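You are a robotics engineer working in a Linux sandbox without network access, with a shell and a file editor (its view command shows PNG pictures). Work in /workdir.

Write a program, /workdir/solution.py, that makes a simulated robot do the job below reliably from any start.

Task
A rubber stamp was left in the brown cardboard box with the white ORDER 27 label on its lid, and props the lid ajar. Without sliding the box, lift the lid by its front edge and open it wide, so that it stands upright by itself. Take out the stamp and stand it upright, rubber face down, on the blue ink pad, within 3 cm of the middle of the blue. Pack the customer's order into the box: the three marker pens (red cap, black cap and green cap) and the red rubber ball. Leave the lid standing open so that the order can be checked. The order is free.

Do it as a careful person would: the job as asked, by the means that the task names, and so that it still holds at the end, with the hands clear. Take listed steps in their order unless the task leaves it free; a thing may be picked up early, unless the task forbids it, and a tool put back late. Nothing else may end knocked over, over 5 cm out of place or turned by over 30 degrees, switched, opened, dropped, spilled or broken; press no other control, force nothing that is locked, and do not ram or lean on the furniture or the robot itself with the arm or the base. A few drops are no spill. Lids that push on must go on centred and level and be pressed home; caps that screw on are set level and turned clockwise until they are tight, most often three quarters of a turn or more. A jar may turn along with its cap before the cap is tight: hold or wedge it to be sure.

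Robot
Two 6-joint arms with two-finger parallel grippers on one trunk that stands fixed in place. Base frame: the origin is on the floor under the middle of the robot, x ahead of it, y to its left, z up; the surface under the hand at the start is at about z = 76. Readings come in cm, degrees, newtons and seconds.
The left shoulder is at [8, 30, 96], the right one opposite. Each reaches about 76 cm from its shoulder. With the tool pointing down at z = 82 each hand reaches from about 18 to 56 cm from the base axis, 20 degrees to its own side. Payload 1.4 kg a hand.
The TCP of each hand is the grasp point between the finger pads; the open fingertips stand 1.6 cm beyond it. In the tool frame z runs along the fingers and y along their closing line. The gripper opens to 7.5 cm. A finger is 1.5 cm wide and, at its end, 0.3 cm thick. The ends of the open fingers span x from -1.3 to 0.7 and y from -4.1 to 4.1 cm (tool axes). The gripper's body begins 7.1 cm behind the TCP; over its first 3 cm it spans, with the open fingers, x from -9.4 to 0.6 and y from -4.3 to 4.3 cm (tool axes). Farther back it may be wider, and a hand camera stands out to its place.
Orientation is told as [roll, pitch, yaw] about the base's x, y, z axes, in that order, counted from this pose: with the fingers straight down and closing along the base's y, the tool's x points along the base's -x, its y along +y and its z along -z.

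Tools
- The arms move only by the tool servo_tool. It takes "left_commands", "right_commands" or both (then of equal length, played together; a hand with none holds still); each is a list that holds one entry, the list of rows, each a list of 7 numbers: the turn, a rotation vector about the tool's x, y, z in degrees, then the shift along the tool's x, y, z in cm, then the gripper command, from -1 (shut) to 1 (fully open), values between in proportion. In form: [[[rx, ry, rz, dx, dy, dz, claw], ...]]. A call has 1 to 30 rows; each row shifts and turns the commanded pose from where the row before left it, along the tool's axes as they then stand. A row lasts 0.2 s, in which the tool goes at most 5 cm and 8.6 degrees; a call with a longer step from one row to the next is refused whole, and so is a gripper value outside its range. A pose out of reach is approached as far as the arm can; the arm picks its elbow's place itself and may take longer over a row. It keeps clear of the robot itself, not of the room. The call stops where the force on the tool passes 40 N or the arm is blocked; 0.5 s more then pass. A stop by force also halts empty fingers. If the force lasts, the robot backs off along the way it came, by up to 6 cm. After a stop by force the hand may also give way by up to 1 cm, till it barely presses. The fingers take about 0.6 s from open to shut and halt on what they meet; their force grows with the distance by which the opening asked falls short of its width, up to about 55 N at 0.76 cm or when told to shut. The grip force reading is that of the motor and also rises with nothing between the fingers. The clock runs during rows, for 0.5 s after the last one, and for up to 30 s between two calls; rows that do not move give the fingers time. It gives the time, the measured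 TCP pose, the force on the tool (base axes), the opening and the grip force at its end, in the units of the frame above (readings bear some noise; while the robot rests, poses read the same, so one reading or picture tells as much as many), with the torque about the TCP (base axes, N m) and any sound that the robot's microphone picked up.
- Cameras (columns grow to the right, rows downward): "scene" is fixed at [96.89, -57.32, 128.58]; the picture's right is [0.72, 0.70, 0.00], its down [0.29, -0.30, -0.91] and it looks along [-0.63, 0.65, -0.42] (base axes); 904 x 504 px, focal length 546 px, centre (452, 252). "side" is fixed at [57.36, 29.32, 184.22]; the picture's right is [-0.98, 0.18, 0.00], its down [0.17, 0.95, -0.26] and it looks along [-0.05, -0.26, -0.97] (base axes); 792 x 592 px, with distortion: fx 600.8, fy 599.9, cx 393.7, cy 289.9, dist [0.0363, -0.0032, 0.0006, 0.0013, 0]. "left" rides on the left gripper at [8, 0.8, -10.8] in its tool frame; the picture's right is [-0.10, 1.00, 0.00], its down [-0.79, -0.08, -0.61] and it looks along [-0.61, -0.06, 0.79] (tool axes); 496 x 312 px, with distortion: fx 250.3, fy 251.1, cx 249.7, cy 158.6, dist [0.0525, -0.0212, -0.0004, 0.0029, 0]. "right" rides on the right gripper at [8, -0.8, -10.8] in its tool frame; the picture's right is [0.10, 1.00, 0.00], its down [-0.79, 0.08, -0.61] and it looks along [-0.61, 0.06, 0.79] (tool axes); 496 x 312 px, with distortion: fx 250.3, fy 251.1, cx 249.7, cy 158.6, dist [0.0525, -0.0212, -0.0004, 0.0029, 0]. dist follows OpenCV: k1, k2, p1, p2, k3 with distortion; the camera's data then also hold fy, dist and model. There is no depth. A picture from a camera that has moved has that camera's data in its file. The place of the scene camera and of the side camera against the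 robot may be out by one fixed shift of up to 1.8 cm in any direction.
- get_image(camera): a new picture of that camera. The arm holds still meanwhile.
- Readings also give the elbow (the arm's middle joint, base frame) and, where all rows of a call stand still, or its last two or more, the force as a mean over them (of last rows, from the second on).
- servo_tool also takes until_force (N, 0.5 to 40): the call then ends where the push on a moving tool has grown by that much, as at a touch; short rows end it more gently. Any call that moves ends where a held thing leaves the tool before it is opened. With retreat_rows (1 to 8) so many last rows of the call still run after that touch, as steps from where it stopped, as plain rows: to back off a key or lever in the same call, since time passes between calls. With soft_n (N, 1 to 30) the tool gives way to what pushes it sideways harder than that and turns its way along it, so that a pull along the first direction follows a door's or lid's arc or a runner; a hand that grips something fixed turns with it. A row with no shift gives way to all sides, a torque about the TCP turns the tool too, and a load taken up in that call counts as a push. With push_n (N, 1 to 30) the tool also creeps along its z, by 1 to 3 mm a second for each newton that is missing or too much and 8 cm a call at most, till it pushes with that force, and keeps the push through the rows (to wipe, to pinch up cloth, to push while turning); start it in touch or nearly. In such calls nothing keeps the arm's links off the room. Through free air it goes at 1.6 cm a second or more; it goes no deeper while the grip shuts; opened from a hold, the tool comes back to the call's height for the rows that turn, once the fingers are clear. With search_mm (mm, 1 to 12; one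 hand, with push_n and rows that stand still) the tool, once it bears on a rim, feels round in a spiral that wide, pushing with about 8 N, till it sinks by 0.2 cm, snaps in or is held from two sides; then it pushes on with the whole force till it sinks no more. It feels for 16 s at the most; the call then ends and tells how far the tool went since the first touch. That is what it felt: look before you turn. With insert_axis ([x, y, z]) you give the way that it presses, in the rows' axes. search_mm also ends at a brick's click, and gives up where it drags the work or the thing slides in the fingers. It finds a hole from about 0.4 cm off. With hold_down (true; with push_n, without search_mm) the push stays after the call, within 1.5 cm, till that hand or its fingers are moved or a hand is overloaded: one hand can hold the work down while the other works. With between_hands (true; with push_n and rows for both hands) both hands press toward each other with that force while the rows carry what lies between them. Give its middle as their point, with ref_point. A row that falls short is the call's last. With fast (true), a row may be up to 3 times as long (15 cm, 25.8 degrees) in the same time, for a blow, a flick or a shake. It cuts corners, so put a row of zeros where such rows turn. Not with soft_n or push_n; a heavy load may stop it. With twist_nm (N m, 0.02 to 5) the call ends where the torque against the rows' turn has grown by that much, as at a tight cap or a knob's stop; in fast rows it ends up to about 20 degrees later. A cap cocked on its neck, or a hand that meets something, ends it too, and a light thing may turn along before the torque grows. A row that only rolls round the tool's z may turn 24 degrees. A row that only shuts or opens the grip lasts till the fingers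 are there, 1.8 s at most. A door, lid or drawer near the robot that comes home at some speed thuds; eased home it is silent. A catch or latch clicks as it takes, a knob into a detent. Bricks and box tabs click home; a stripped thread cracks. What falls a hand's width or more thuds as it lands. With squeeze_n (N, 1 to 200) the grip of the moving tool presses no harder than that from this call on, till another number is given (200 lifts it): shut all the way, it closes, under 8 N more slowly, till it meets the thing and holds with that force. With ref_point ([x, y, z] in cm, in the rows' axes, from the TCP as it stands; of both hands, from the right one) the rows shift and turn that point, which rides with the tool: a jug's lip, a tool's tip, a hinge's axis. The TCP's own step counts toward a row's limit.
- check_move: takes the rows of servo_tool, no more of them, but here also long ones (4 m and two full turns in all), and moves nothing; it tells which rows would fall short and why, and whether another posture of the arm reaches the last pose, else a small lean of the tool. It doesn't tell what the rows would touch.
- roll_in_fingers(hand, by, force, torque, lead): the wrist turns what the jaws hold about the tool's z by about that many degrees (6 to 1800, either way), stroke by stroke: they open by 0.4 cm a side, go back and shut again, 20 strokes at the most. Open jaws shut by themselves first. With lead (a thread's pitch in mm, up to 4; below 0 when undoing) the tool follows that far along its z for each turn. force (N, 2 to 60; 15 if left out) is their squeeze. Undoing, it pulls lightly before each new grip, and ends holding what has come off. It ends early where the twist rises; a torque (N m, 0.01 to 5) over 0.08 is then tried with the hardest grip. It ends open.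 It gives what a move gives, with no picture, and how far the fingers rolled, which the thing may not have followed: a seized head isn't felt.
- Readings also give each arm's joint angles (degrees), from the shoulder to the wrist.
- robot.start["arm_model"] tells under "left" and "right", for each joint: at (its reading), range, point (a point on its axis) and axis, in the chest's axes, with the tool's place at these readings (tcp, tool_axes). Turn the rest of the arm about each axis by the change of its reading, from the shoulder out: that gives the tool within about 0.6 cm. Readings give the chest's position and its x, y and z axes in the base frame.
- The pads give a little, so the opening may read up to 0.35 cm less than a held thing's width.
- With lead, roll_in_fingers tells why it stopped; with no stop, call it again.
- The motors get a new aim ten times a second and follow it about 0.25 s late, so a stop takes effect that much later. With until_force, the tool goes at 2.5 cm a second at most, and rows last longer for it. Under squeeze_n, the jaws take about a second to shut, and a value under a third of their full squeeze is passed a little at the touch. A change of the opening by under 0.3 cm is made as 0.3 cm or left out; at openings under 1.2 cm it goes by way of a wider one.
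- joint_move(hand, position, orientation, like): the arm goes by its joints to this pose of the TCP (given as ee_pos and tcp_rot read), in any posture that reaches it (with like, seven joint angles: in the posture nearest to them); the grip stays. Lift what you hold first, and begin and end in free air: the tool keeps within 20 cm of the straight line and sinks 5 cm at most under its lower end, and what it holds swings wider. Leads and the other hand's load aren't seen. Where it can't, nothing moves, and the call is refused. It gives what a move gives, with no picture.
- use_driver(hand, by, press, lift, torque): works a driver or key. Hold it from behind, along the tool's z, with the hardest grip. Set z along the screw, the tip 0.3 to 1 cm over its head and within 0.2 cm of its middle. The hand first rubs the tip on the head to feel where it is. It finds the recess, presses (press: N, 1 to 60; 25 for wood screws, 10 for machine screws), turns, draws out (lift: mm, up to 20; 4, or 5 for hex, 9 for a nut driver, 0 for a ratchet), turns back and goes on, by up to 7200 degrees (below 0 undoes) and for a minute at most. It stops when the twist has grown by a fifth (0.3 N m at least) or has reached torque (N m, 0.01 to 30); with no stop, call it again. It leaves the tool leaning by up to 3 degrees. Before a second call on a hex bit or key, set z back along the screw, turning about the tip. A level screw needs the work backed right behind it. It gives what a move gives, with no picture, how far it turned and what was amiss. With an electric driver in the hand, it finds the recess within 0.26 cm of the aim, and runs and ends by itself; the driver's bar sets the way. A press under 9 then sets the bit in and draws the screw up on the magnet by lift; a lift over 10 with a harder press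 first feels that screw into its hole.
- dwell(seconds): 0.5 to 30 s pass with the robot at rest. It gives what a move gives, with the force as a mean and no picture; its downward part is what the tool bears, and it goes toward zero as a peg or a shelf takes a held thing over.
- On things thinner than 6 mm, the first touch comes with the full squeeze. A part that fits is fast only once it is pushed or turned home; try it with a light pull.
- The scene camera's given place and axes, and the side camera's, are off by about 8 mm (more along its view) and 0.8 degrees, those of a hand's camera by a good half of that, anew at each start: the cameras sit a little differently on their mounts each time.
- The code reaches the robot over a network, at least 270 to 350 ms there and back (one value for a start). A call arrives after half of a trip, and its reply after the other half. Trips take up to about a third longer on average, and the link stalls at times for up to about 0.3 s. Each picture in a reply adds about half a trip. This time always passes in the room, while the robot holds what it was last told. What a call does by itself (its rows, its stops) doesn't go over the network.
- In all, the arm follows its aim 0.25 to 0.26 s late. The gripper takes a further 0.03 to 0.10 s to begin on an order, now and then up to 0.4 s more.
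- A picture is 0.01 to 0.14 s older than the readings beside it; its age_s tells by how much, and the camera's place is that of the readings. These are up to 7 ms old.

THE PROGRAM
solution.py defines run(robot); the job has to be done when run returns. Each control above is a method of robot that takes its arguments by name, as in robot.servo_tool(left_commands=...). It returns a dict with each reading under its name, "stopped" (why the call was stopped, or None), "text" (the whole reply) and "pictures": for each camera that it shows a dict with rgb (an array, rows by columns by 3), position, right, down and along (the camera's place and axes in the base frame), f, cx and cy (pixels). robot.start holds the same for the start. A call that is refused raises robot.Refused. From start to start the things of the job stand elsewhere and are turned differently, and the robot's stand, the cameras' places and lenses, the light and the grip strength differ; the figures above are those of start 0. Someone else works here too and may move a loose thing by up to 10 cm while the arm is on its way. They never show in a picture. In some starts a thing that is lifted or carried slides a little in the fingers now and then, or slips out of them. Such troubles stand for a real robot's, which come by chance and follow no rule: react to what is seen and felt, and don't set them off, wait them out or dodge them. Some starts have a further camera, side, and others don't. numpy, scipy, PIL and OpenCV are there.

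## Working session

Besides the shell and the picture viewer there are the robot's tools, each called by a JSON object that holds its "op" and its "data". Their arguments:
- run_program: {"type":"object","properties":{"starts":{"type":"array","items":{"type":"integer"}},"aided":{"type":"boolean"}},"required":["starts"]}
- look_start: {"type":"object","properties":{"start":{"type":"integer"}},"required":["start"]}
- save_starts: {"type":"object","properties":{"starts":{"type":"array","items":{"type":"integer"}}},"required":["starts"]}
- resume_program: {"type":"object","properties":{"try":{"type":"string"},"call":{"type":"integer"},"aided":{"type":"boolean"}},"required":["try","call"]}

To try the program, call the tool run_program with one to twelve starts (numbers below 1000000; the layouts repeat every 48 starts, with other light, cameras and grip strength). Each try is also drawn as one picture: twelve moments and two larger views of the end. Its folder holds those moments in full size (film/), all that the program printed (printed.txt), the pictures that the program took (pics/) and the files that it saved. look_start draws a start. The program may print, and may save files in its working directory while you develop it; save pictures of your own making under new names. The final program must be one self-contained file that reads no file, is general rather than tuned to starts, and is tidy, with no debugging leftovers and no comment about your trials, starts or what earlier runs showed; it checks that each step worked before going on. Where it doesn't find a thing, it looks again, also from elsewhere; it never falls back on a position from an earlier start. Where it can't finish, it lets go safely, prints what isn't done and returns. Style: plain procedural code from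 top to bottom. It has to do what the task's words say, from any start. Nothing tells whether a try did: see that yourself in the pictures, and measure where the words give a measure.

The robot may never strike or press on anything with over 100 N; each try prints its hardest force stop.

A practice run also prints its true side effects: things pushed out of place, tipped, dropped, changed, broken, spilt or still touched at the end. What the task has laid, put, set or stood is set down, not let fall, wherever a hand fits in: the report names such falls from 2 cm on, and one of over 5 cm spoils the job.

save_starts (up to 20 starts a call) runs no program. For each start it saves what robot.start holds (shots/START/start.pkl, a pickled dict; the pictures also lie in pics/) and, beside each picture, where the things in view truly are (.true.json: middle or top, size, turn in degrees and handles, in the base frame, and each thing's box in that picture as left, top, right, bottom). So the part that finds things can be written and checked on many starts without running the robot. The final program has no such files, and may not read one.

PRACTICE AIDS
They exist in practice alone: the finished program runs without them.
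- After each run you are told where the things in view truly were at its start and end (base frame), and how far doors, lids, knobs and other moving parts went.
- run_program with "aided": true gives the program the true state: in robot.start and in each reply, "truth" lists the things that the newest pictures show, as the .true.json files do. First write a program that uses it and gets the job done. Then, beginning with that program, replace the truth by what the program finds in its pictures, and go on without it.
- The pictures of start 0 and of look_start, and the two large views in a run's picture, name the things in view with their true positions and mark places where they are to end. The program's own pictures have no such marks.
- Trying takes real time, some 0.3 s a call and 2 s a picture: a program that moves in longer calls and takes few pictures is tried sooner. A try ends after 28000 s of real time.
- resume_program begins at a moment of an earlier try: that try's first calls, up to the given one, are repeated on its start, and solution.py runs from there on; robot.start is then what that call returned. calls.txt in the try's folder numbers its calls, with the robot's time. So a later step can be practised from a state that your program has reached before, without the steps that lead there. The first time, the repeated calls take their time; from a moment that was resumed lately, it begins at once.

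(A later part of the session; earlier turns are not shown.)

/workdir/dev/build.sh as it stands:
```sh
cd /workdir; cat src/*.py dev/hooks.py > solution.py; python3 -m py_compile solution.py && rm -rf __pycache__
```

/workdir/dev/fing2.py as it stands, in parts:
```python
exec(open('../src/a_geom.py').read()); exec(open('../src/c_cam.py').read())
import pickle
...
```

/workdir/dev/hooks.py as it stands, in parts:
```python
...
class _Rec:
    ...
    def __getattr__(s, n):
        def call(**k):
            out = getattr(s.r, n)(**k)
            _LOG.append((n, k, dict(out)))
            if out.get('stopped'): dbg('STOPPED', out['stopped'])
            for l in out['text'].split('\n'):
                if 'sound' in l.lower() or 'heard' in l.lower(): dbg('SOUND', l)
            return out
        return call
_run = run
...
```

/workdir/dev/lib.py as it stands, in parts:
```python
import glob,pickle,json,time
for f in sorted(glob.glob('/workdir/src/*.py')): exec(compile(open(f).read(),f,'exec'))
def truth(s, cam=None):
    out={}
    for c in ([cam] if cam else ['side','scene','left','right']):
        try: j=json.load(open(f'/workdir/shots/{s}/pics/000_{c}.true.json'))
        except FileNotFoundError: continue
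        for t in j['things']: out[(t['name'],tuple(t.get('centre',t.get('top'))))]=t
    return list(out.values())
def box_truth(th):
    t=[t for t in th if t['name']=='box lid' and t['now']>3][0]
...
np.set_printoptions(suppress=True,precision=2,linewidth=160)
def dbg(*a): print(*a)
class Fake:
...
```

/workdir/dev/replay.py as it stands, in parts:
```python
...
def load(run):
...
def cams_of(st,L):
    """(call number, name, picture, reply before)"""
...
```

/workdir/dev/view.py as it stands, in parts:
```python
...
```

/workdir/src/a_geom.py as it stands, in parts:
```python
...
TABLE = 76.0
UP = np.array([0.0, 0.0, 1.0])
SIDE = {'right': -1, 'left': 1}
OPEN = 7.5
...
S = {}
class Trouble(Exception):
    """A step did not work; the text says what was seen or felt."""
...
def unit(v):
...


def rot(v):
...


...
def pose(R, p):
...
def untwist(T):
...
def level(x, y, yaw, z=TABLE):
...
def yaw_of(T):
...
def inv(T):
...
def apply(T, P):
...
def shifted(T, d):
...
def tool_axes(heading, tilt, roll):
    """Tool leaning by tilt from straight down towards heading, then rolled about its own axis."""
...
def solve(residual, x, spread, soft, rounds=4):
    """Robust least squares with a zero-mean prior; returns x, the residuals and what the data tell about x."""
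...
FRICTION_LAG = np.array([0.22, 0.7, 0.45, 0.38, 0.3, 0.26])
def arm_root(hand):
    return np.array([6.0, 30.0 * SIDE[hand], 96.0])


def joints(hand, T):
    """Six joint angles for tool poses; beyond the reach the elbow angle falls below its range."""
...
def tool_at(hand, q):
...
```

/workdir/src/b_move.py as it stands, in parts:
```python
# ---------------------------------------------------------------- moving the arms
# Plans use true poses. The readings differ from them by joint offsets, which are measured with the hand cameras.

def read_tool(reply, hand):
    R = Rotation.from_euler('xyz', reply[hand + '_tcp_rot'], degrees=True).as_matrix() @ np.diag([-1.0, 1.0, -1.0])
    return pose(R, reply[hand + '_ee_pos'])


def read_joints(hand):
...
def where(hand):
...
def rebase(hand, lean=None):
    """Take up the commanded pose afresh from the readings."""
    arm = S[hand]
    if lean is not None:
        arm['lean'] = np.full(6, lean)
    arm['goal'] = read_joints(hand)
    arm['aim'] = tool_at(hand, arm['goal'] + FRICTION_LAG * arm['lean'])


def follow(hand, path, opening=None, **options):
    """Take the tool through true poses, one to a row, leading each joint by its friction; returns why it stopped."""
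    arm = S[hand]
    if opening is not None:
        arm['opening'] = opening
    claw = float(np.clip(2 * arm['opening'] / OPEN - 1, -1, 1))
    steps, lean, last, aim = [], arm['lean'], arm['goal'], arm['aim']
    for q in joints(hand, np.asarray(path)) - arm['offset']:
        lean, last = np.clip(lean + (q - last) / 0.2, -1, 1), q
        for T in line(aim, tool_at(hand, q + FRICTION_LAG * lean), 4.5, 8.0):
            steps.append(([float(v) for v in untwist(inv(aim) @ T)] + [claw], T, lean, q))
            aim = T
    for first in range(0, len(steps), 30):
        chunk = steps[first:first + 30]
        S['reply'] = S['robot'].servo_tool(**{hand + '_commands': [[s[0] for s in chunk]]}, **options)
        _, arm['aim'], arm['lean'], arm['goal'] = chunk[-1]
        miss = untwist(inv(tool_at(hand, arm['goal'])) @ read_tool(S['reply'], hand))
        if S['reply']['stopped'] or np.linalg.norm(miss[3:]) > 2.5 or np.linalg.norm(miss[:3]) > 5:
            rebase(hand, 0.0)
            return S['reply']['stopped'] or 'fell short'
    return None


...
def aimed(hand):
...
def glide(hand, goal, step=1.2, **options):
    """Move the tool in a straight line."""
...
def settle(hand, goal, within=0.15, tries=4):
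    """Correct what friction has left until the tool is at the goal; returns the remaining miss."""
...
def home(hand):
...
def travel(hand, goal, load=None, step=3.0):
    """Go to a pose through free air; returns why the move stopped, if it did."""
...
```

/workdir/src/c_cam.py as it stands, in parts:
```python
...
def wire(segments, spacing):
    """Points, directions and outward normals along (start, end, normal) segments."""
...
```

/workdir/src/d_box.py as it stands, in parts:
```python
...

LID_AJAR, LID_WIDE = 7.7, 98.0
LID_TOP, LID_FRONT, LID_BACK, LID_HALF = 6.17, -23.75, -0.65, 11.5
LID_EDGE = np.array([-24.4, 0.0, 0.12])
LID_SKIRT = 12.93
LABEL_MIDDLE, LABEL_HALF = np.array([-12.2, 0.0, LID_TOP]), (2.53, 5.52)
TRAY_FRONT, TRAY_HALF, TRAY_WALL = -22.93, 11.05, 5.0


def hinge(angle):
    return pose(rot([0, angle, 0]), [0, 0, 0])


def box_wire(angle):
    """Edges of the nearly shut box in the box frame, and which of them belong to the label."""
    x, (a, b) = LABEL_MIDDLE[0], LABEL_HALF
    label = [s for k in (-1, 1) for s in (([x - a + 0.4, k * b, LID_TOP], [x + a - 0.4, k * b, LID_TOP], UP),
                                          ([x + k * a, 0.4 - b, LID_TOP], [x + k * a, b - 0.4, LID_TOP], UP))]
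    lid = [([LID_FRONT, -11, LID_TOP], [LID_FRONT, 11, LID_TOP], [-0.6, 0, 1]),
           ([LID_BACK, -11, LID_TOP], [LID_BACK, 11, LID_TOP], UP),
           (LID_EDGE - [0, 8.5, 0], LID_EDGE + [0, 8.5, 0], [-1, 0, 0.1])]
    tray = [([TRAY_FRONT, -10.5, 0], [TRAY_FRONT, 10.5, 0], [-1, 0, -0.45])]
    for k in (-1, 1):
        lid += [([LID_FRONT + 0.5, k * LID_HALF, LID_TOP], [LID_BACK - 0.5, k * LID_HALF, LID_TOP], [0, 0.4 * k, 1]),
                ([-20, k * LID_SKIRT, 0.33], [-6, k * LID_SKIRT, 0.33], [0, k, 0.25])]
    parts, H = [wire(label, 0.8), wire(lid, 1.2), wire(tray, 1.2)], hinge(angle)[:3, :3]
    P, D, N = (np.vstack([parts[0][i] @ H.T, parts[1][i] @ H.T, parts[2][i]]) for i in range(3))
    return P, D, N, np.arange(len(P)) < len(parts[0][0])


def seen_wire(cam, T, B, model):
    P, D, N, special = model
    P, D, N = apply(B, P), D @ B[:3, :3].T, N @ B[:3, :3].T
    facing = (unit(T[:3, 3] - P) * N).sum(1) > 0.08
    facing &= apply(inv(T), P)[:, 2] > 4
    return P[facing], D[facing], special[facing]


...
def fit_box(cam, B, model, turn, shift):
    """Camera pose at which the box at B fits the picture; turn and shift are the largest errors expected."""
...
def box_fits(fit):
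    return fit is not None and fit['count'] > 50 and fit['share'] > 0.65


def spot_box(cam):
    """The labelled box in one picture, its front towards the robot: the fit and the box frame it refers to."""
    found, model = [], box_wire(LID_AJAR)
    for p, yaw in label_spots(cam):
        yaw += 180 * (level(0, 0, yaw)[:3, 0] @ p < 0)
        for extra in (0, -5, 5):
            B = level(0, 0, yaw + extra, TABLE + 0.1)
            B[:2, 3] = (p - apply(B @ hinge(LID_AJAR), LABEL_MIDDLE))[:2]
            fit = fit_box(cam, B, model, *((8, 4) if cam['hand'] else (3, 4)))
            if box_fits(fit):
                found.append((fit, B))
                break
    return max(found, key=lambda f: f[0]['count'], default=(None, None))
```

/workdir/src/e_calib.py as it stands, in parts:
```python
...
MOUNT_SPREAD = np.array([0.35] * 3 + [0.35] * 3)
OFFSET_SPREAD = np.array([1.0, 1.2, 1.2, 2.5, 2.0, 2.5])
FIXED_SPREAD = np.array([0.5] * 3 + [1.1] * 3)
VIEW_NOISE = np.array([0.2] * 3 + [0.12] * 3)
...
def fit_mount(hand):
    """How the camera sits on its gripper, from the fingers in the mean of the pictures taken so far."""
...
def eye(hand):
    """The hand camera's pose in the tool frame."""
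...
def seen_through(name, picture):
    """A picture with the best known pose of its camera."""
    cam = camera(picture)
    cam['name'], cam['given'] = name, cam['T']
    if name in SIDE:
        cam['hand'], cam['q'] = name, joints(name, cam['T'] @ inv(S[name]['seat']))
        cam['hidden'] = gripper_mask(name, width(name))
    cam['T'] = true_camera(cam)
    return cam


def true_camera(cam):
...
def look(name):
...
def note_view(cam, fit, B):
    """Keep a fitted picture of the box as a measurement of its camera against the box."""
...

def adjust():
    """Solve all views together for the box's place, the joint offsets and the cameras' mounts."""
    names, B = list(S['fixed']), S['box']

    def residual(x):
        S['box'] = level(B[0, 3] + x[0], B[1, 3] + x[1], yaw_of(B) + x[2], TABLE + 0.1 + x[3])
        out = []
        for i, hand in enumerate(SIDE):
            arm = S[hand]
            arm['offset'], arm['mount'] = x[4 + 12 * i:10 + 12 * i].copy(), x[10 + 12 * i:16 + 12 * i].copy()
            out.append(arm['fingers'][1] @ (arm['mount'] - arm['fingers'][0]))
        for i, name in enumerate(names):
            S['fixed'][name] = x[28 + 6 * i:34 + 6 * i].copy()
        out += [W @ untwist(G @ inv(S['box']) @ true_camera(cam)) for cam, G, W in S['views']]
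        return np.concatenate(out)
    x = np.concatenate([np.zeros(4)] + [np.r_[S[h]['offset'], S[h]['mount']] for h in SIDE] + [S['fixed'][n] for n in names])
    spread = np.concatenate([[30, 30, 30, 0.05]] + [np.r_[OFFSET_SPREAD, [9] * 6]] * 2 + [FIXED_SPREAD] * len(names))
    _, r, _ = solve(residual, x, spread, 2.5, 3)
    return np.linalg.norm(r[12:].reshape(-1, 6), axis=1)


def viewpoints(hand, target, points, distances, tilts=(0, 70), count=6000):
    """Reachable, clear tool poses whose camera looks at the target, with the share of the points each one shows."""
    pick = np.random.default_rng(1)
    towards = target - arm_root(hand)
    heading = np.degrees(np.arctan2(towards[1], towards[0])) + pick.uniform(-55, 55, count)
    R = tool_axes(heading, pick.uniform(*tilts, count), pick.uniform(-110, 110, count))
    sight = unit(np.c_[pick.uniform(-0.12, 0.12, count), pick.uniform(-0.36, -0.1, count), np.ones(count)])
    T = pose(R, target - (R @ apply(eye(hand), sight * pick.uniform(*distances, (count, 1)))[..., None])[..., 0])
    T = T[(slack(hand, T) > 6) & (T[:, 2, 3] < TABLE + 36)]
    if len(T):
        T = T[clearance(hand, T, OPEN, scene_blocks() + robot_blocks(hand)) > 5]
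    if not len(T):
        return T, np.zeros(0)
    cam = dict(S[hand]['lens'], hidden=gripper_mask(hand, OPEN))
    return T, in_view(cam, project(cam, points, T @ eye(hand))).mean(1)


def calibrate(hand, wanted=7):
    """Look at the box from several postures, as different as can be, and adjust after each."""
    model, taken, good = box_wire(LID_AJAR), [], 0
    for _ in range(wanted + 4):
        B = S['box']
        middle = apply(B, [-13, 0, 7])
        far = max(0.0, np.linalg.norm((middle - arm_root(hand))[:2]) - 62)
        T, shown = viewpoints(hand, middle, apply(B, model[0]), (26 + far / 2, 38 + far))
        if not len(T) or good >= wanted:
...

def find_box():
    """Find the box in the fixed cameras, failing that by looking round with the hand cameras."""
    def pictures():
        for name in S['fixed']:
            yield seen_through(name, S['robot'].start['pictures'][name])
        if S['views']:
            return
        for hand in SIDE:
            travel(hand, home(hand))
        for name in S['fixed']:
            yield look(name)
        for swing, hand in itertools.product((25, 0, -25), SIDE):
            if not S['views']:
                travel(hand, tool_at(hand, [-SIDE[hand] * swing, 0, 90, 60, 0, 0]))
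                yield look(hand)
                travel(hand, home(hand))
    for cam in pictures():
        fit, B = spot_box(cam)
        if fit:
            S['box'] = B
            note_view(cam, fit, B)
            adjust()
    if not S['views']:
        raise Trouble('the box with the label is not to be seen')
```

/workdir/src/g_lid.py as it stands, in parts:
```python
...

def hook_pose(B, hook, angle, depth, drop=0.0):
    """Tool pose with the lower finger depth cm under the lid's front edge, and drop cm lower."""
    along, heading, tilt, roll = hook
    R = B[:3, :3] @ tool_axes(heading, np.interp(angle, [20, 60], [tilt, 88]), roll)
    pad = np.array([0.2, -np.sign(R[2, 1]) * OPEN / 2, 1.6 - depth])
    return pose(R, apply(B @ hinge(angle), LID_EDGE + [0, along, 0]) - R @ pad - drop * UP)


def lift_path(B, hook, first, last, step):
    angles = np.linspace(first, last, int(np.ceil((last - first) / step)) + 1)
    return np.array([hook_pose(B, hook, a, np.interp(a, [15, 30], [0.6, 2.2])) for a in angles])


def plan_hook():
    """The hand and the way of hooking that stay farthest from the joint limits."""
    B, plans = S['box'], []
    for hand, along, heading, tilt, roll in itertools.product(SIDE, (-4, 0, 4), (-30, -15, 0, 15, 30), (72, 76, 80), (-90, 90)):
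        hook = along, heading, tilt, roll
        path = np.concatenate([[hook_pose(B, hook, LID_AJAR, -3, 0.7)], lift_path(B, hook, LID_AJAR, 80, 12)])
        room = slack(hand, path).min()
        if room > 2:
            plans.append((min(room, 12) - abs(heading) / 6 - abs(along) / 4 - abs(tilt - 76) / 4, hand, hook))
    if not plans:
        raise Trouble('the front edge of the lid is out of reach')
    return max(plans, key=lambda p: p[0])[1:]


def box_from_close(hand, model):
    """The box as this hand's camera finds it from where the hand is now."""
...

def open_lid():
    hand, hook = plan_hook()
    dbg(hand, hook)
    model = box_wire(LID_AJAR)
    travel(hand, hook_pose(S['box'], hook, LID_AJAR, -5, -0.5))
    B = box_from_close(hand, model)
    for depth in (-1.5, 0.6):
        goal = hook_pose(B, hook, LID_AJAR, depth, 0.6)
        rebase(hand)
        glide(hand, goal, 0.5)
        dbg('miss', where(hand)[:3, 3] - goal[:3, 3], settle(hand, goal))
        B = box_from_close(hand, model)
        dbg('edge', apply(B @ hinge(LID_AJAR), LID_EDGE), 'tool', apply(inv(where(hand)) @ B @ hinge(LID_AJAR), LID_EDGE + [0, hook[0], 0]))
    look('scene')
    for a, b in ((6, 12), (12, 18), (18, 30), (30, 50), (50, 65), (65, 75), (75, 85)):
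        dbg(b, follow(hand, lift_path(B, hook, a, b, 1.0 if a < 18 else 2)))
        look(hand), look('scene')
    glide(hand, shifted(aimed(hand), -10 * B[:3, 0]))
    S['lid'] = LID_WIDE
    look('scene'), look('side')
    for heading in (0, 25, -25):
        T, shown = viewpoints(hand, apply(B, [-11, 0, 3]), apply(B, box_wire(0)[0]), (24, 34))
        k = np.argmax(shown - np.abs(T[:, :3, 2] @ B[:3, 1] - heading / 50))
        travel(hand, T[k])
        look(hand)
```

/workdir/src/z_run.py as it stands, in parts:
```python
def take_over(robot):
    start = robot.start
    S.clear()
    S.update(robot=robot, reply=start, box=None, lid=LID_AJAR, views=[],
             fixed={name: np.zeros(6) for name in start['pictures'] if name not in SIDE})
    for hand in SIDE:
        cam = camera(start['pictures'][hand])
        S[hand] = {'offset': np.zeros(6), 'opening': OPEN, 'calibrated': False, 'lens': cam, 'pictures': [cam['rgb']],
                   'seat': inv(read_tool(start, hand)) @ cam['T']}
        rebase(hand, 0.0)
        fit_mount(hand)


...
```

View /workdir/dev/m.png

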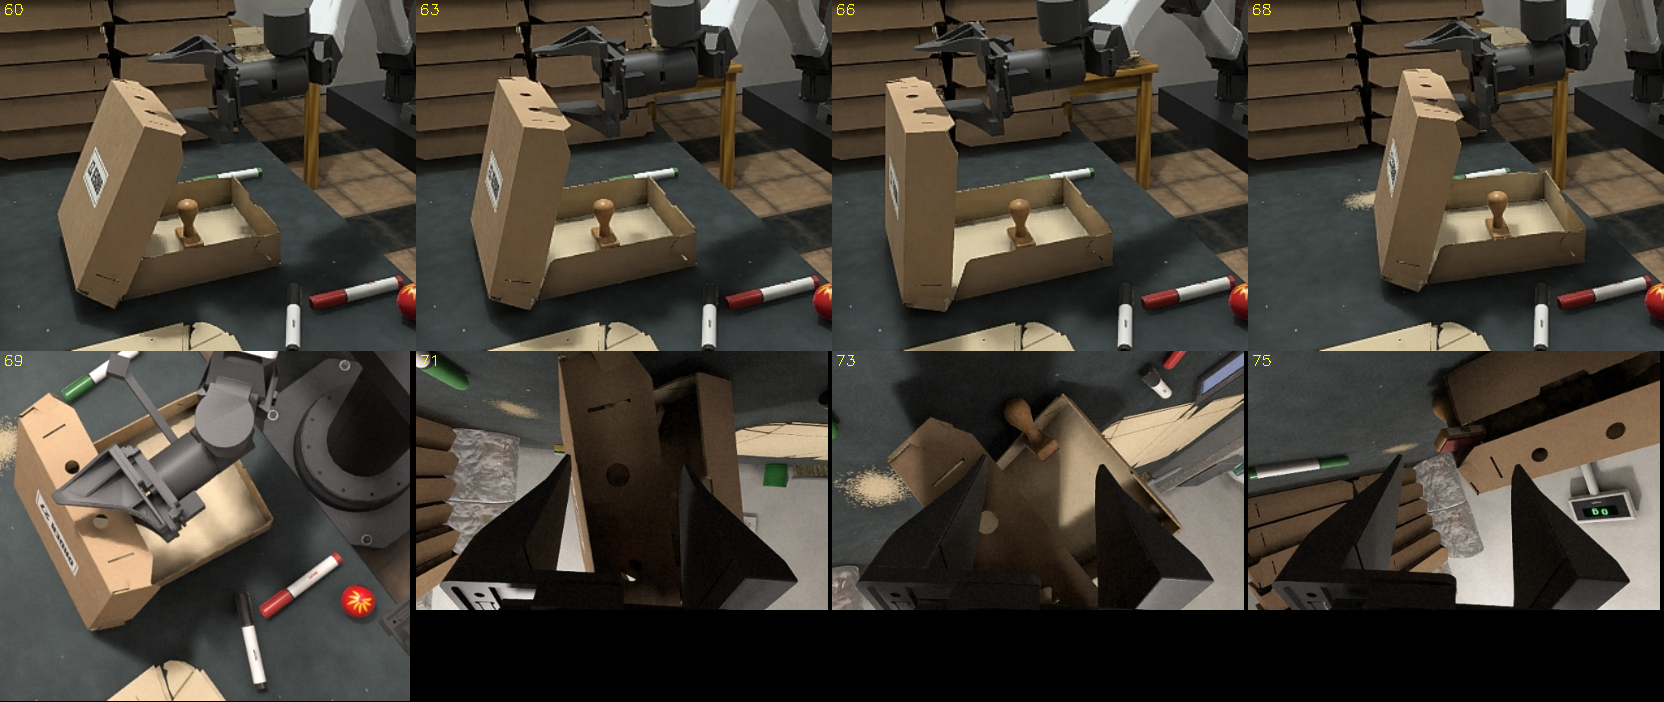

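```bash
cd /workdir; python3 - <<'E'
import re
def sub(f,a,b,c=1):
    s=open(f).read(); assert a in s,(f,a); open(f,'w').write(s.replace(a,b) if c==0 else s.replace(a,b,c))
sub('src/a_geom.py',"return np.array([6.0, 30.0 * SIDE[hand], 96.0])","return np.array([6.0, 30.0 * SIDE[hand], 96.0]) + S[hand]['base']")
sub('src/b_move.py',"The readings differ from them by joint offsets, which are measured with the hand cameras.","The readings differ from them by joint offsets and a shift of the arm's base,\n# which are measured with the hand cameras.")
sub('src/b_move.py',"return pose(R, reply[hand + '_ee_pos'])","return pose(R, reply[hand + '_ee_pos'] + S[hand]['base'])")
sub('src/b_move.py',"arm['aim'] = tool_at(hand, arm['goal'] + FRICTION_LAG * arm['lean'])","arm['aim'] = arm['goal'] + FRICTION_LAG * arm['lean']")
sub('src/b_move.py',"arm['goal'], arm['aim']\n    for q in","arm['goal'], tool_at(hand, arm['aim'])\n    for q in")
sub('src/b_move.py',"+ [claw], T, lean, q))","+ [claw], joints(hand, T), lean, q))")
sub('src/e_calib.py',"joints(name, cam['T'] @ inv(S[name]['seat']))","joints(name, shifted(cam['T'], S[name]['base']) @ inv(S[name]['seat']))")
sub('src/z_run.py',"""        S[hand] = {'offset': np.zeros(6), 'opening': OPEN, 'calibrated': False, 'lens': cam, 'pictures': [cam['rgb']],
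                   'seat': inv(read_tool(start, hand)) @ cam['T']}
""","""        S[hand] = {'offset': np.zeros(6), 'base': np.zeros(3), 'opening': OPEN, 'lens': cam, 'pictures': [cam['rgb']]}
        S[hand]['seat'] = inv(read_tool(start, hand)) @ cam['T']
""")
s=open('src/e_calib.py').read()
a=s.index('def adjust():'); b=s.index('def viewpoints')
s=s[:a]+'''def adjust():
    """Solve all views together for the box's place and the errors of arms and cameras; returns each view's misfit."""
    names, B = list(S['fixed']), S['box']

    def residual(x):
        S['box'] = level(B[0, 3] + x[0], B[1, 3] + x[1], yaw_of(B) + x[2], TABLE + 0.1 + x[3])
        out = []
        for hand, part in zip(SIDE, x[4:34].reshape(2, 15).copy()):
            arm = S[hand]
            arm['offset'], arm['base'], arm['mount'] = part[:6] + OFFSET_USUAL, part[6:9], part[9:]
            out.append(arm['fingers'][1] @ (arm['mount'] - arm['fingers'][0]))
        S['fixed'] = dict(zip(names, x[34:].reshape(-1, 6).copy()))
        out += [W @ untwist(G @ inv(S['box']) @ true_camera(cam)) for cam, G, W in S['views']]
        return np.concatenate(out)
    x = np.concatenate([np.zeros(4)] + [np.r_[S[h]['offset'] - OFFSET_USUAL, S[h]['base'], S[h]['mount']] for h in SIDE]
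                       + [S['fixed'][name] for name in names])
    spread = np.concatenate([[30, 30, 30, 0.05]] + [np.r_[OFFSET_SPREAD, BASE_SPREAD[h], [9] * 6] for h in SIDE]
                            + [FIXED_SPREAD] * len(names))
    _, r, _ = solve(residual, x, spread, 2.5, 3)
    return np.linalg.norm(r[12:].reshape(-1, 6), axis=1)


'''+s[b:]
s=s.replace("OFFSET_SPREAD = np.array([1.0, 1.2, 1.2, 2.5, 2.0, 2.5])","OFFSET_USUAL = np.array([0.0, 0.5, 0.0, 0.5, 0.0, 0.0])\nOFFSET_SPREAD = np.array([0.8, 0.7, 0.7, 3.5, 2.0, 2.5])\nBASE_SPREAD = {'right': [0.2, 0.1, 0.1], 'left': [1.5, 0.6, 0.3]}")
s=s.replace("FIXED_SPREAD = np.array([0.5] * 3 + [1.1] * 3)","FIXED_SPREAD = np.array([0.45] * 3 + [1.0] * 3)")
a=s.index('def calibrate('); b=s.index('def find_box')
s=s[:a]+'''def calibrate(hand, wanted=6):
    """Look at the box from several postures, as different as can be, and adjust after each."""
    model, taken, good = box_wire(), [], 0
    for _ in range(wanted + 5):
        B = S['box']
        middle = apply(B, [-14, 0, 7])
        far = max(0.0, np.linalg.norm((middle - arm_root(hand))[:2]) - 62)
        T, shown = viewpoints(hand, middle, apply(B, model[0]), (26 + far / 2, 38 + far))
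        if not len(T) or good >= wanted:
            break
        q = joints(hand, T)
        steep = unit((T @ eye(hand))[:, :3, 3] - middle) @ (B @ hinge(LID_AJAR))[:3, 2]
        scale = [1, 1, 1, 1, 1, 0.6]
        novelty = np.min([np.linalg.norm((q - t) * scale, axis=1) for t in taken], 0) if taken else -np.abs(q[:, 5]) / 5
        best = np.argmax(np.minimum(novelty, 55) + 150 * np.minimum(shown, 0.92) + 150 * np.minimum(steep, 0.45)
                         - np.abs(q - read_joints(hand)).max(1) / 12)
        taken.append(q[best])
        travel(hand, T[best])
        cam = look(hand)
        S[hand]['pictures'].append(cam['rgb'])
        fit = fit_box(cam, B, model, *((10, 4) if good == 0 else (4, 2)))
        if not box_fits(fit):
            fit, B = spot_box(cam)
        if fit:
            note_view(cam, fit, B)
            fit_mount(hand)
            misfit = adjust()
            dbg('view', hand, fit['count'], round(fit['share'], 2), misfit.round(1))
            if good >= 2 and misfit.max() > 6:
                del S['views'][misfit.argmax()]
                adjust()
            good = sum(view[0]['hand'] == hand for view in S['views'])
    dbg(hand, S[hand]['offset'], S[hand]['base'], S[hand]['mount'], S['box'][:3, 3], yaw_of(S['box']))
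    if good < 3:
        raise Trouble('the %s hand camera does not make out the box' % hand)


'''+s[b:]
open('src/e_calib.py','w').write(s)
s=open('src/d_box.py').read()
a=s.index('LID_AJAR, LID_WIDE'); b=s.index('def seen_wire')
s=s[:a]+'''LID_AJAR, LID_WIDE = 7.7, 98.0
LID_TOP, LID_FRONT, LID_BACK, LID_HALF, LID_SKIRT = 6.22, -23.74, -0.62, 11.52, 12.95
LID_EDGE = np.array([-24.42, 0.0, 0.3])
LABEL_MIDDLE, LABEL_HALF = np.array([-12.16, 0.0, LID_TOP]), (2.53, 5.53)
TRAY_FRONT, TRAY_HALF, TRAY_WALL = -23.4, 10.95, 5.7


def hinge(angle):
    return pose(rot([0, angle, 0]), [0, 0, 0])


def box_wire(angle=LID_AJAR, spacing=1.2):
    """Edges of the nearly shut box in the box frame, and which of them belong to the label."""
    x, (a, b) = LABEL_MIDDLE[0], LABEL_HALF
    label = [s for k in (-1, 1) for s in (([x - a + 0.4, k * b, LID_TOP], [x + a - 0.4, k * b, LID_TOP], UP),
                                          ([x + k * a, 0.4 - b, LID_TOP], [x + k * a, b - 0.4, LID_TOP], UP))]
    ahead = [-1, 0, 0.1]
    lid = [([LID_FRONT, -11, LID_TOP], [LID_FRONT, 11, LID_TOP], [-0.6, 0, 1]),
           ([LID_BACK, -11, LID_TOP - 0.05], [LID_BACK, 11, LID_TOP - 0.05], UP),
           (LID_EDGE - [0, 9.3, 0], LID_EDGE + [0, 9.3, 0], ahead)]
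    tray = [([TRAY_FRONT, -10, 0], [TRAY_FRONT, 10, 0], [-1, 0, -0.45])]
    for k in (-1, 1):
        corner = [-24.54, k * 12.5, 2.22]
        lid += [([LID_FRONT + 0.5, k * LID_HALF, LID_TOP], [LID_BACK - 0.5, k * LID_HALF, LID_TOP], [0, 0.4 * k, 1]),
                ([-20, k * LID_SKIRT, 0.41], [-6, k * LID_SKIRT, 0.41], [0, k, 0.25]),
                (LID_EDGE + [0, k * 9.6, 0], corner, ahead), ([-21.7, k * LID_SKIRT, 0.41], corner, [0, k, 0.2])]
        turns = np.linspace(0, 2 * np.pi, int(9.6 / spacing) + 1)[:, None]
        hole = [-24.03, k * 3.51, 3.69] + 0.73 * (np.cos(turns) * [0.11, 0, 0.99] + np.sin(turns) * [0, 1, 0])
        lid += [(p, q, [-1, 0, -0.2]) for p, q in zip(hole, hole[1:])]
    parts, H = [wire(label, spacing / 1.5), wire(lid, spacing), wire(tray, spacing)], hinge(angle)[:3, :3]
    P, D, N = (np.vstack([parts[0][i] @ H.T, parts[1][i] @ H.T, parts[2][i]]) for i in range(3))
    return P, D, N, np.arange(len(P)) < len(parts[0][0])


'''+s[b:]
s=s.replace("box_wire(LID_AJAR)","box_wire()").replace("fit['share'] > 0.65","fit['share'] > 0.75")
open('src/d_box.py','w').write(s)
s=open('src/g_lid.py').read()
a=s.index('def hook_pose'); b=s.index('def plan_hook')
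s=s[:a]+'''def hook_pose(B, hook, angle, depth, drop=0.0):
    """Tool pose with the lower finger depth cm under the lid's front edge, and drop cm lower."""
    along, heading, tilt, roll = hook
    R = B[:3, :3] @ tool_axes(heading, tilt, roll)
    pad = np.array([0.0, -np.sign(R[2, 1]) * OPEN / 2, 1.6 - depth])
    return pose(R, apply(B @ hinge(angle), LID_EDGE + [0, along, 0]) - R @ pad - drop * UP)


def lift_path(B, hook, first, last, step):
    angles = np.linspace(first, last, int(np.ceil((last - first) / step)) + 1)
    return np.array([hook_pose(B, hook, a, np.interp(a, [14, 25, 60, 98], [0.6, 1.4, 1.8, 3.6])) for a in angles])


'''+s[b:]
a=s.index('def open_lid')
s=s[:a]+'''def open_lid():
    hand, hook = plan_hook()
    dbg(hand, hook)
    model = box_wire(spacing=0.4)
    travel(hand, hook_pose(S['box'], hook, LID_AJAR, -5, -0.5))
    B = box_from_close(hand, model)
    for depth in (-1.5, 0.6):
        goal = hook_pose(B, hook, LID_AJAR, depth, 0.6)
        rebase(hand)
        glide(hand, goal, 0.5)
        dbg('miss', where(hand)[:3, 3] - goal[:3, 3], settle(hand, goal))
        B = box_from_close(hand, model)
        dbg('edge', apply(B @ hinge(LID_AJAR), LID_EDGE), 'tool', apply(inv(where(hand)) @ B @ hinge(LID_AJAR), LID_EDGE + [0, hook[0], 0]))
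    A = [6, 18, 50, 70, 78, 82, 86, 90, 94, 98]
    for a, b in zip(A, A[1:]):
        dbg(b, follow(hand, lift_path(B, hook, a, b, 1.0 if a < 18 else 2)))
        look(hand), look('scene')
    glide(hand, shifted(aimed(hand), -2 * UP))
    look(hand), look('scene')
    glide(hand, shifted(aimed(hand), -10 * B[:3, 0]))
    S['lid'] = LID_WIDE
    look(hand), look('scene')
    travel(hand, home(hand))
    look('scene'), look('side')
    for hand in SIDE:
        for k in range(8):
            T, shown = viewpoints(hand, apply(B, [-11, 0, 3]), apply(B, box_wire(0)[0]), (20, 36))
            T = T[shown > np.quantile(shown, .6)]
            travel(hand, T[k * 7 % len(T)])
            look(hand)
        travel(hand, home(hand))
'''
s=s.replace("lift_path(B, hook, LID_AJAR, 80, 12)","lift_path(B, hook, LID_AJAR, 98, 12)")
open('src/g_lid.py','w').write(s)
sub('dev/hooks.py',"            return out\n","""            if n == 'get_image':
                for t in out.get('truth') or []:
                    if t['name'] == 'box lid' and t['now'] > 3: dbg('  true lid', t['now'], t['pivot'])
            return out
""")
E
sed -i "s/^def dbg(\*a): print(\*a)/def dbg(*a): print(*a)\nfor _h in SIDE: S[_h]={'base':np.zeros(3),'offset':np.zeros(6)}/" dev/lib.py; sh dev/build.sh; python3 - <<'E'
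exec(open('/workdir/dev/lib.py').read())
for s in range(48):
    B=box_truth(truth(s)); print(s,B[:2,3].round(0),end='; ')
E
```

```text
0 [ 72. -10.]; 1 [ 72. -15.]; 2 [ 67. -10.]; 3 [72. -5.]; 4 [ 67. -15.]; 5 [ 72. -10.]; 6 [ 77. -10.]; 7 [ 67. -10.]; 8 [77. -5.]; 9 [ 72. -10.]; 10 [ 72. -10.]; 11 [ 72. -10.]; 12 [ 67. -10.]; 13 [72. -5.]; 14 [ 77. -15.]; 15 [ 72. -10.]; 16 [72. -5.]; 17 [ 72. -10.]; 18 [ 77. -10.]; 19 [ 67. -10.]; 20 [77. -5.]; 21 [ 77. -10.]; 22 [ 67. -10.]; 23 [ 77. -10.]; 24 [ 77. -15.]; 25 [ 67. -10.]; 26 [ 77. -15.]; 27 [72. -5.]; 28 [ 51. -58.]; 29 [ 67. -10.]; 30 [ 72. -10.]; 31 [ 77. -10.]; 32 [72. -5.]; 33 [77. -5.]; 34 [ 72. -15.]; 35 [ 67. -10.]; 36 [67. -5.]; 37 [72. -5.]; 38 [ 67. -10.]; 39 [ 77. -10.]; 40 [ 72. -10.]; 41 [ 67. -10.]; 42 [ 72. -15.]; 43 [72. -5.]; 44 [72. -5.]; 45 [77. -5.]; 46 [ 72. -15.]; 47 [ 72. -10.]; 
```

{"op": "run_program", "data": {"starts": [2], "aided": true}}

```text
start 2: the program ran to its end; ended at 222 s after 111 calls; force stops 0; side effects: none; picture: runs/009_start2/film.png
truly, at the start (base frame, cm): box lid middle [55.3, -10.0, 82.3], turned to 7.7 degrees (shut 0.0, open 98.0); ink pad top [48.2, 36.3, 77.4], turned 176.0 degrees; marker pen middle [37.0, 12.0, 76.9], turned 0.0 degrees; marker pen middle [47.0, 14.0, 76.9], turned -115.0 degrees; marker pen middle [41.0, -30.0, 76.9], turned 0.0 degrees; rubber ball middle [30.4, 36.1, 78.2], turned 145.0 degrees; ink pad middle [47.9, 32.7, 76.8], turned 176.0 degrees; lid right flap middle [57.8, 25.9, 76.1], turned to 0.0 degrees (shut 73.0, open 0.0); lid right flap middle [58.3, 25.4, 76.3], turned to 0.0 degrees (shut 73.0, open 0.0); lid right back tab middle [58.4, 40.2, 76.3], turned to 0.0 degrees (shut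 88.0, open 0.0); order box middle [54.9, -10.0, 78.9], turned 0.0 degrees; lid right corner tab middle [57.7, 12.3, 76.1], turned to 0.0 degrees (shut 85.0, open 0.0); lid right corner tab middle [58.3, 11.8, 76.3], turned to 0.0 degrees (shut 85.0, open 0.0); tray right flap middle [59.0, 56.0, 76.3], turned to -0.0 degrees (shut 90.0, open 0.0); box lid middle [41.9, -64.4, 93.6], turned to -0.0 degrees (shut 0.0, open 98.0); tray right flap middle [58.8, 56.5, 76.1], turned to 0.0 degrees (shut 90.0, open 0.0)
truly, at the end (base frame, cm): box lid middle [69.6, -10.0, 88.7], turned to 81.8 degrees (shut 0.0, open 98.0); rubber stamp middle [54.0, -10.0, 80.1], turned -90.0 degrees; ink pad top [48.2, 36.3, 77.4], turned 176.0 degrees; marker pen middle [37.0, 12.0, 76.9], turned 0.0 degrees; order box tray top [55.0, -10.0, 76.2], turned 0.0 degrees; marker pen middle [47.0, 14.0, 76.9], turned -115.0 degrees; marker pen middle [41.0, -30.0, 76.9], turned 0.0 degrees; rubber ball middle [30.4, 36.1, 78.2], turned 145.0 degrees; ink pad middle [47.9, 32.7, 76.8], turned 176.0 degrees; lid right flap middle [57.8, 25.9, 76.1], turned to 0.0 degrees (shut 73.0, open 0.0); lid right flap middle [58.3, 25.4, 76.3], turned to 0.0 degrees (shut 73.0, open 0.0); lid right back tab middle [58.4, 40.2, 76.3], turned to 0.0 degrees (shut 88.0, open 0.0); lid right back tab middle [58.1, 40.7, 76.1], turned to 0.0 degrees (shut 88.0, open 0.0); box lid middle [41.9, -64.4, 93.6], turned to -0.0 degrees (shut 0.0, open 98.0); order box middle [55.0, -10.0, 78.9], turned 0.0 degrees; box lid middle [42.1, -65.3, 100.1], turned to -0.0 degrees (shut 0.0, open 98.0)
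truly, parts that move: box lid turns from 0 (shut) to 98 (open) degrees: 7.7 at the start, 7.7 to 7.7 on the way, 7.7 at the end; lid right flap turns from 73 (shut) to 0 (open) degrees: 0 at the start, 0 to 0 on the way, 0 at the end; lid right flap turns from 73 (shut) to 0 (open) degrees: 0 at the start, 0 to 0 on the way, 0 at the end; lid right back tab turns from 88 (shut) to 0 (open) degrees: 0 at the start, 0 to 0 on the way, 0 at the end; lid right corner tab turns from 85 (shut) to 0 (open) degrees: 0 at the start, 0 to 0 on the way, 0 at the end; lid right corner tab turns from 85 (shut) to 0 (open) degrees: 0 at the start, 0 to 0 on the way, 0 at the end; tray right flap turns from 90 (shut) to 0 (open) degrees: -0 at the start, -0 to -0 on the way, -0 at the end; box lid turns from 0 (shut) to 98 (open) degrees: -0 at the start, -0 to -0 on the way, -0 at the end
```

```bash
cd /workdir; cat runs/009_start2/out.txt | cut -c1-170; python3 dev/view.py 009 5 340 scene 36 80 300,100,700,400
```

```text
[0 0s] box [ 67.34 -11.22  76.1 ] 0.19013979782857574
[4 11s]   true lid 7.7 [66.6, -10.0, 76.1]
[4 11s] view left 132 0.95 [0.5 0.4 0.1]
[6 15s]   true lid 7.7 [66.6, -10.0, 76.1]
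[6 15s] view left 128 0.97 [0.5 0.5 1.4 1.5]
[8 19s]   true lid 7.7 [66.6, -10.0, 76.1]
[8 19s] view left 132 1.0 [0.5 0.5 1.  1.7 0.7]
[10 22s]   true lid 7.7 [66.6, -10.0, 76.1]
[10 22s] view left 146 0.99 [0.5 0.6 1.6 1.2 1.1 1.5]
[12 27s]   true lid 7.7 [66.6, -10.0, 76.1]
[12 27s] view left 144 0.97 [0.5 0.6 1.3 1.5 0.8 1.6 1.5]
[14 32s]   true lid 7.7 [66.6, -10.0, 76.1]
[14 32s] view left 133 0.96 [0.5 0.6 1.4 1.5 0.9 1.5 1.5 1.1]
[14 32s] left [ 0.7   0.63 -0.02 -1.36  1.48 -1.01] [ 0.14 -0.4  -0.04] [ 0.44  0.08  0.17  0.21  0.39 -0.75] [ 67.37 -10.57  76.1 ] -0.08974305337450009
[17 40s]   true lid 7.7 [66.6, -10.0, 76.1]
[17 40s] view right 134 0.96 [0.6 0.5 1.4 1.5 0.9 1.5 1.5 1.1 0.3]
[19 46s]   true lid 7.7 [66.6, -10.0, 76.1]
[19 46s] view right 154 0.97 [0.7 0.5 1.4 1.5 0.9 1.5 1.5 1.1 1.2 1.3]
[21 49s]   true lid 7.7 [66.6, -10.0, 76.1]
[21 49s] view right 141 0.97 [0.7 0.5 1.4 1.5 0.9 1.5 1.5 1.1 0.8 1.6 1.2]
[23 53s]   true lid 7.7 [66.6, -10.0, 76.1]
[23 53s] view right 152 0.98 [0.7 0.6 1.4 1.5 0.9 1.5 1.5 1.1 1.  1.8 0.8 1.4]
[25 59s]   true lid 7.7 [66.6, -10.0, 76.1]
[25 59s] view right 139 0.99 [0.7 0.6 1.4 1.5 0.9 1.5 1.5 1.1 0.9 1.8 0.7 1.4 1. ]
[27 62s]   true lid 7.7 [66.6, -10.0, 76.1]
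[27 62s] view right 148 0.96 [0.7 0.6 1.4 1.5 0.9 1.5 1.5 1.1 1.1 1.6 0.9 1.4 1.2 1.9]
[27 62s] right [0.03 0.25 0.2  0.82 1.62 0.3 ] [ 0.09 -0.01 -0.04] [-0.32  0.24  0.51  0.23 -0.2  -0.64] [ 66.33 -10.51  76.11] -0.21313334791764507
[28 68s] box [ 66.33 -10.51  76.11] -0.21313334791764507
[28 68s] right (0, 0, 76, 90)
[30 74s]   true lid 7.7 [66.6, -10.0, 76.1]
[30 74s] close ((144), (0.87), array([-0.36, -0.08, -0.68, -0.12, -0.08,  0.35]))
[34 81s] miss [0.13 0.29 0.18] 0.08599332954983191
[35 81s]   true lid 7.7 [66.6, -10.0, 76.1]
[35 81s] close ((136), (0.83), array([-0.23, -0.  , -0.71, -0.16, -0.05,  0.38]))
[35 81s] edge [ 41.82 -10.66  79.6 ] tool [-0.07  3.22  2.9 ]
[39 87s] miss [0.02 0.2  0.04] 0.14095218979108323
[40 87s]   true lid 7.7 [66.6, -10.0, 76.1]
[40 87s] close ((130), (0.84), array([-0.56, -0.13, -0.57, -0.12, -0.17,  0.32]))
[40 87s] edge [ 41.85 -10.59  79.61] tool [0.07 3.17 0.8 ]
[41 92s] 18 None
[42 92s]   true lid 17.4 [66.7, -10.0, 76.1]
[43 92s]   true lid 17.4 [66.7, -10.0, 76.1]
[44 97s] 50 None
[45 97s]   true lid 48.5 [66.6, -10.0, 76.1]
[46 97s]   true lid 48.5 [66.6, -10.0, 76.1]
[47 101s] 70 None
[48 101s]   true lid 68.0 [66.6, -10.0, 76.1]
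[49 101s]   true lid 68.0 [66.6, -10.0, 76.1]
[50 104s] 78 None
[51 104s]   true lid 75.3 [66.7, -10.0, 76.1]
[52 104s]   true lid 75.3 [66.7, -10.0, 76.1]
[53 106s] 82 None
[54 106s]   true lid 79.4 [66.7, -10.0, 76.1]
[55 106s]   true lid 79.4 [66.7, -10.0, 76.1]
[56 109s] 86 None
[57 109s]   true lid 82.6 [66.7, -10.0, 76.1]
[58 109s]   true lid 82.7 [66.7, -10.0, 76.1]
[59 111s] 90 None
[60 111s]   true lid 86.4 [66.7, -10.0, 76.1]
[61 111s]   true lid 86.4 [66.7, -10.0, 76.1]
[62 114s] 94 None
[63 114s]   true lid 89.3 [66.7, -10.0, 76.1]
[64 114s]   true lid 89.3 [66.7, -10.0, 76.1]
[65 116s] 98 None
[66 116s]   true lid 91.5 [66.7, -10.0, 76.1]
[67 116s]   true lid 91.5 [66.7, -10.0, 76.1]
[69 119s]   true lid 91.1 [66.7, -10.0, 76.1]
[70 119s]   true lid 91.1 [66.7, -10.0, 76.1]
[72 124s]   true lid 81.8 [66.7, -10.0, 76.1]
[73 124s]   true lid 81.8 [66.7, -10.0, 76.1]
[75 130s]   true lid 81.8 [66.7, -10.0, 76.1]
[76 130s]   true lid 81.8 [66.7, -10.0, 76.1]
[78 136s]   true lid 81.8 [66.7, -10.0, 76.1]
[80 144s]   true lid 81.8 [66.7, -10.0, 76.1]
[82 147s]   true lid 81.8 [66.7, -10.0, 76.1]
[84 152s]   true lid 81.8 [66.7, -10.0, 76.1]
[86 157s]   true lid 81.8 [66.7, -10.0, 76.1]
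[88 163s]   true lid 81.8 [66.7, -10.0, 76.1]
[91 173s]   true lid 81.8 [66.7, -10.0, 76.1]
[93 179s]   true lid 81.8 [66.7, -10.0, 76.1]
[96 187s]   true lid 81.8 [66.7, -10.0, 76.1]
[98 190s]   true lid 81.8 [66.7, -10.0, 76.1]
[100 197s]   true lid 81.8 [66.7, -10.0, 76.1]
[102 200s]   true lid 81.8 [66.7, -10.0, 76.1]
[104 206s]   true lid 81.8 [66.7, -10.0, 76.1]
[106 209s]   true lid 81.8 [66.7, -10.0, 76.1]
[108 214s]   true lid 81.8 [66.7, -10.0, 76.1]
[110 217s]   true lid 81.8 [66.7, -10.0, 76.1]
cpu 16
```

View /workdir/dev/m.png

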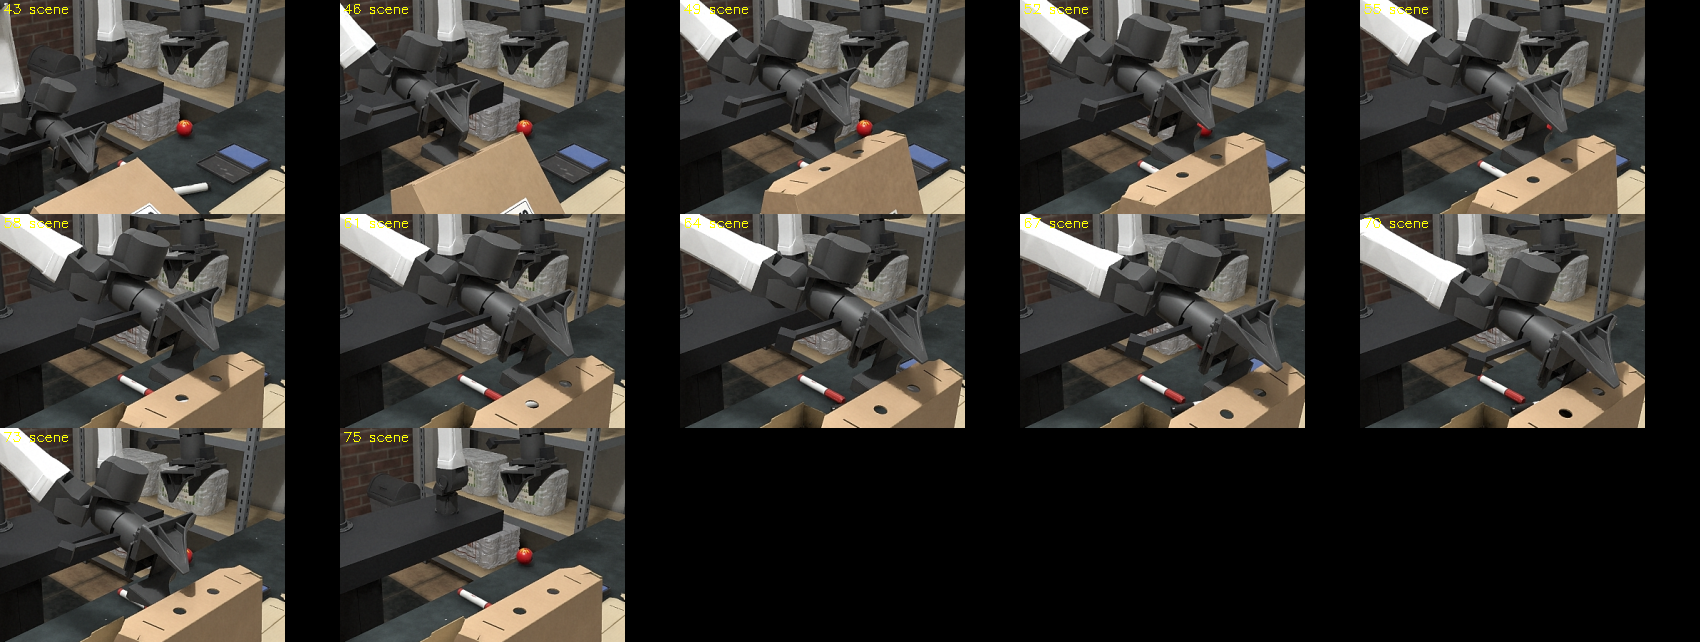

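```bash
cd /workdir; python3 dev/view.py 009 4 440 right,left,side 76 111; python3 - <<'E'
exec(open('/workdir/dev/replay.py').read())
st,L=load('009'); seen=set()
for n,name,pic,rep,tr in cams_of(st,L)[::-1]:
    for t in tr or []:
        if t['name'] in('rubber stamp','order box tray','order box','ink pad') and str(t.keys())+t['name'] not in seen: seen.add(str(t.keys())+t['name']); print(t)
E
```

```text
{'name': 'rubber stamp', 'centre': [54.0, -10.0, 80.1], 'size': [6.2, 3.2, 7.8], 'yaw': -90.0, 'tilt': 0, 'foot_top_z': [76.2, 84.0], 'handles': [[54.0, -10.0, 82.3]]}
{'name': 'ink pad', 'top': [48.2, 36.3, 77.4], 'size': [9.6, 5.8], 'yaw': 176.0}
{'name': 'order box tray', 'top': [55.0, -10.0, 76.2], 'size': [21.0, 19.0], 'yaw': 0.0}
{'name': 'order box', 'centre': [55.0, -10.0, 78.9], 'size': [23.4, 21.9, 5.8], 'yaw': 0.0, 'tilt': 0, 'foot_top_z': [76.0, 81.8]}
{'name': 'ink pad', 'centre': [47.9, 32.7, 76.8], 'size': [11.0, 14.4, 1.6], 'yaw': 176.0, 'tilt': 0, 'foot_top_z': [76.0, 77.6]}
```

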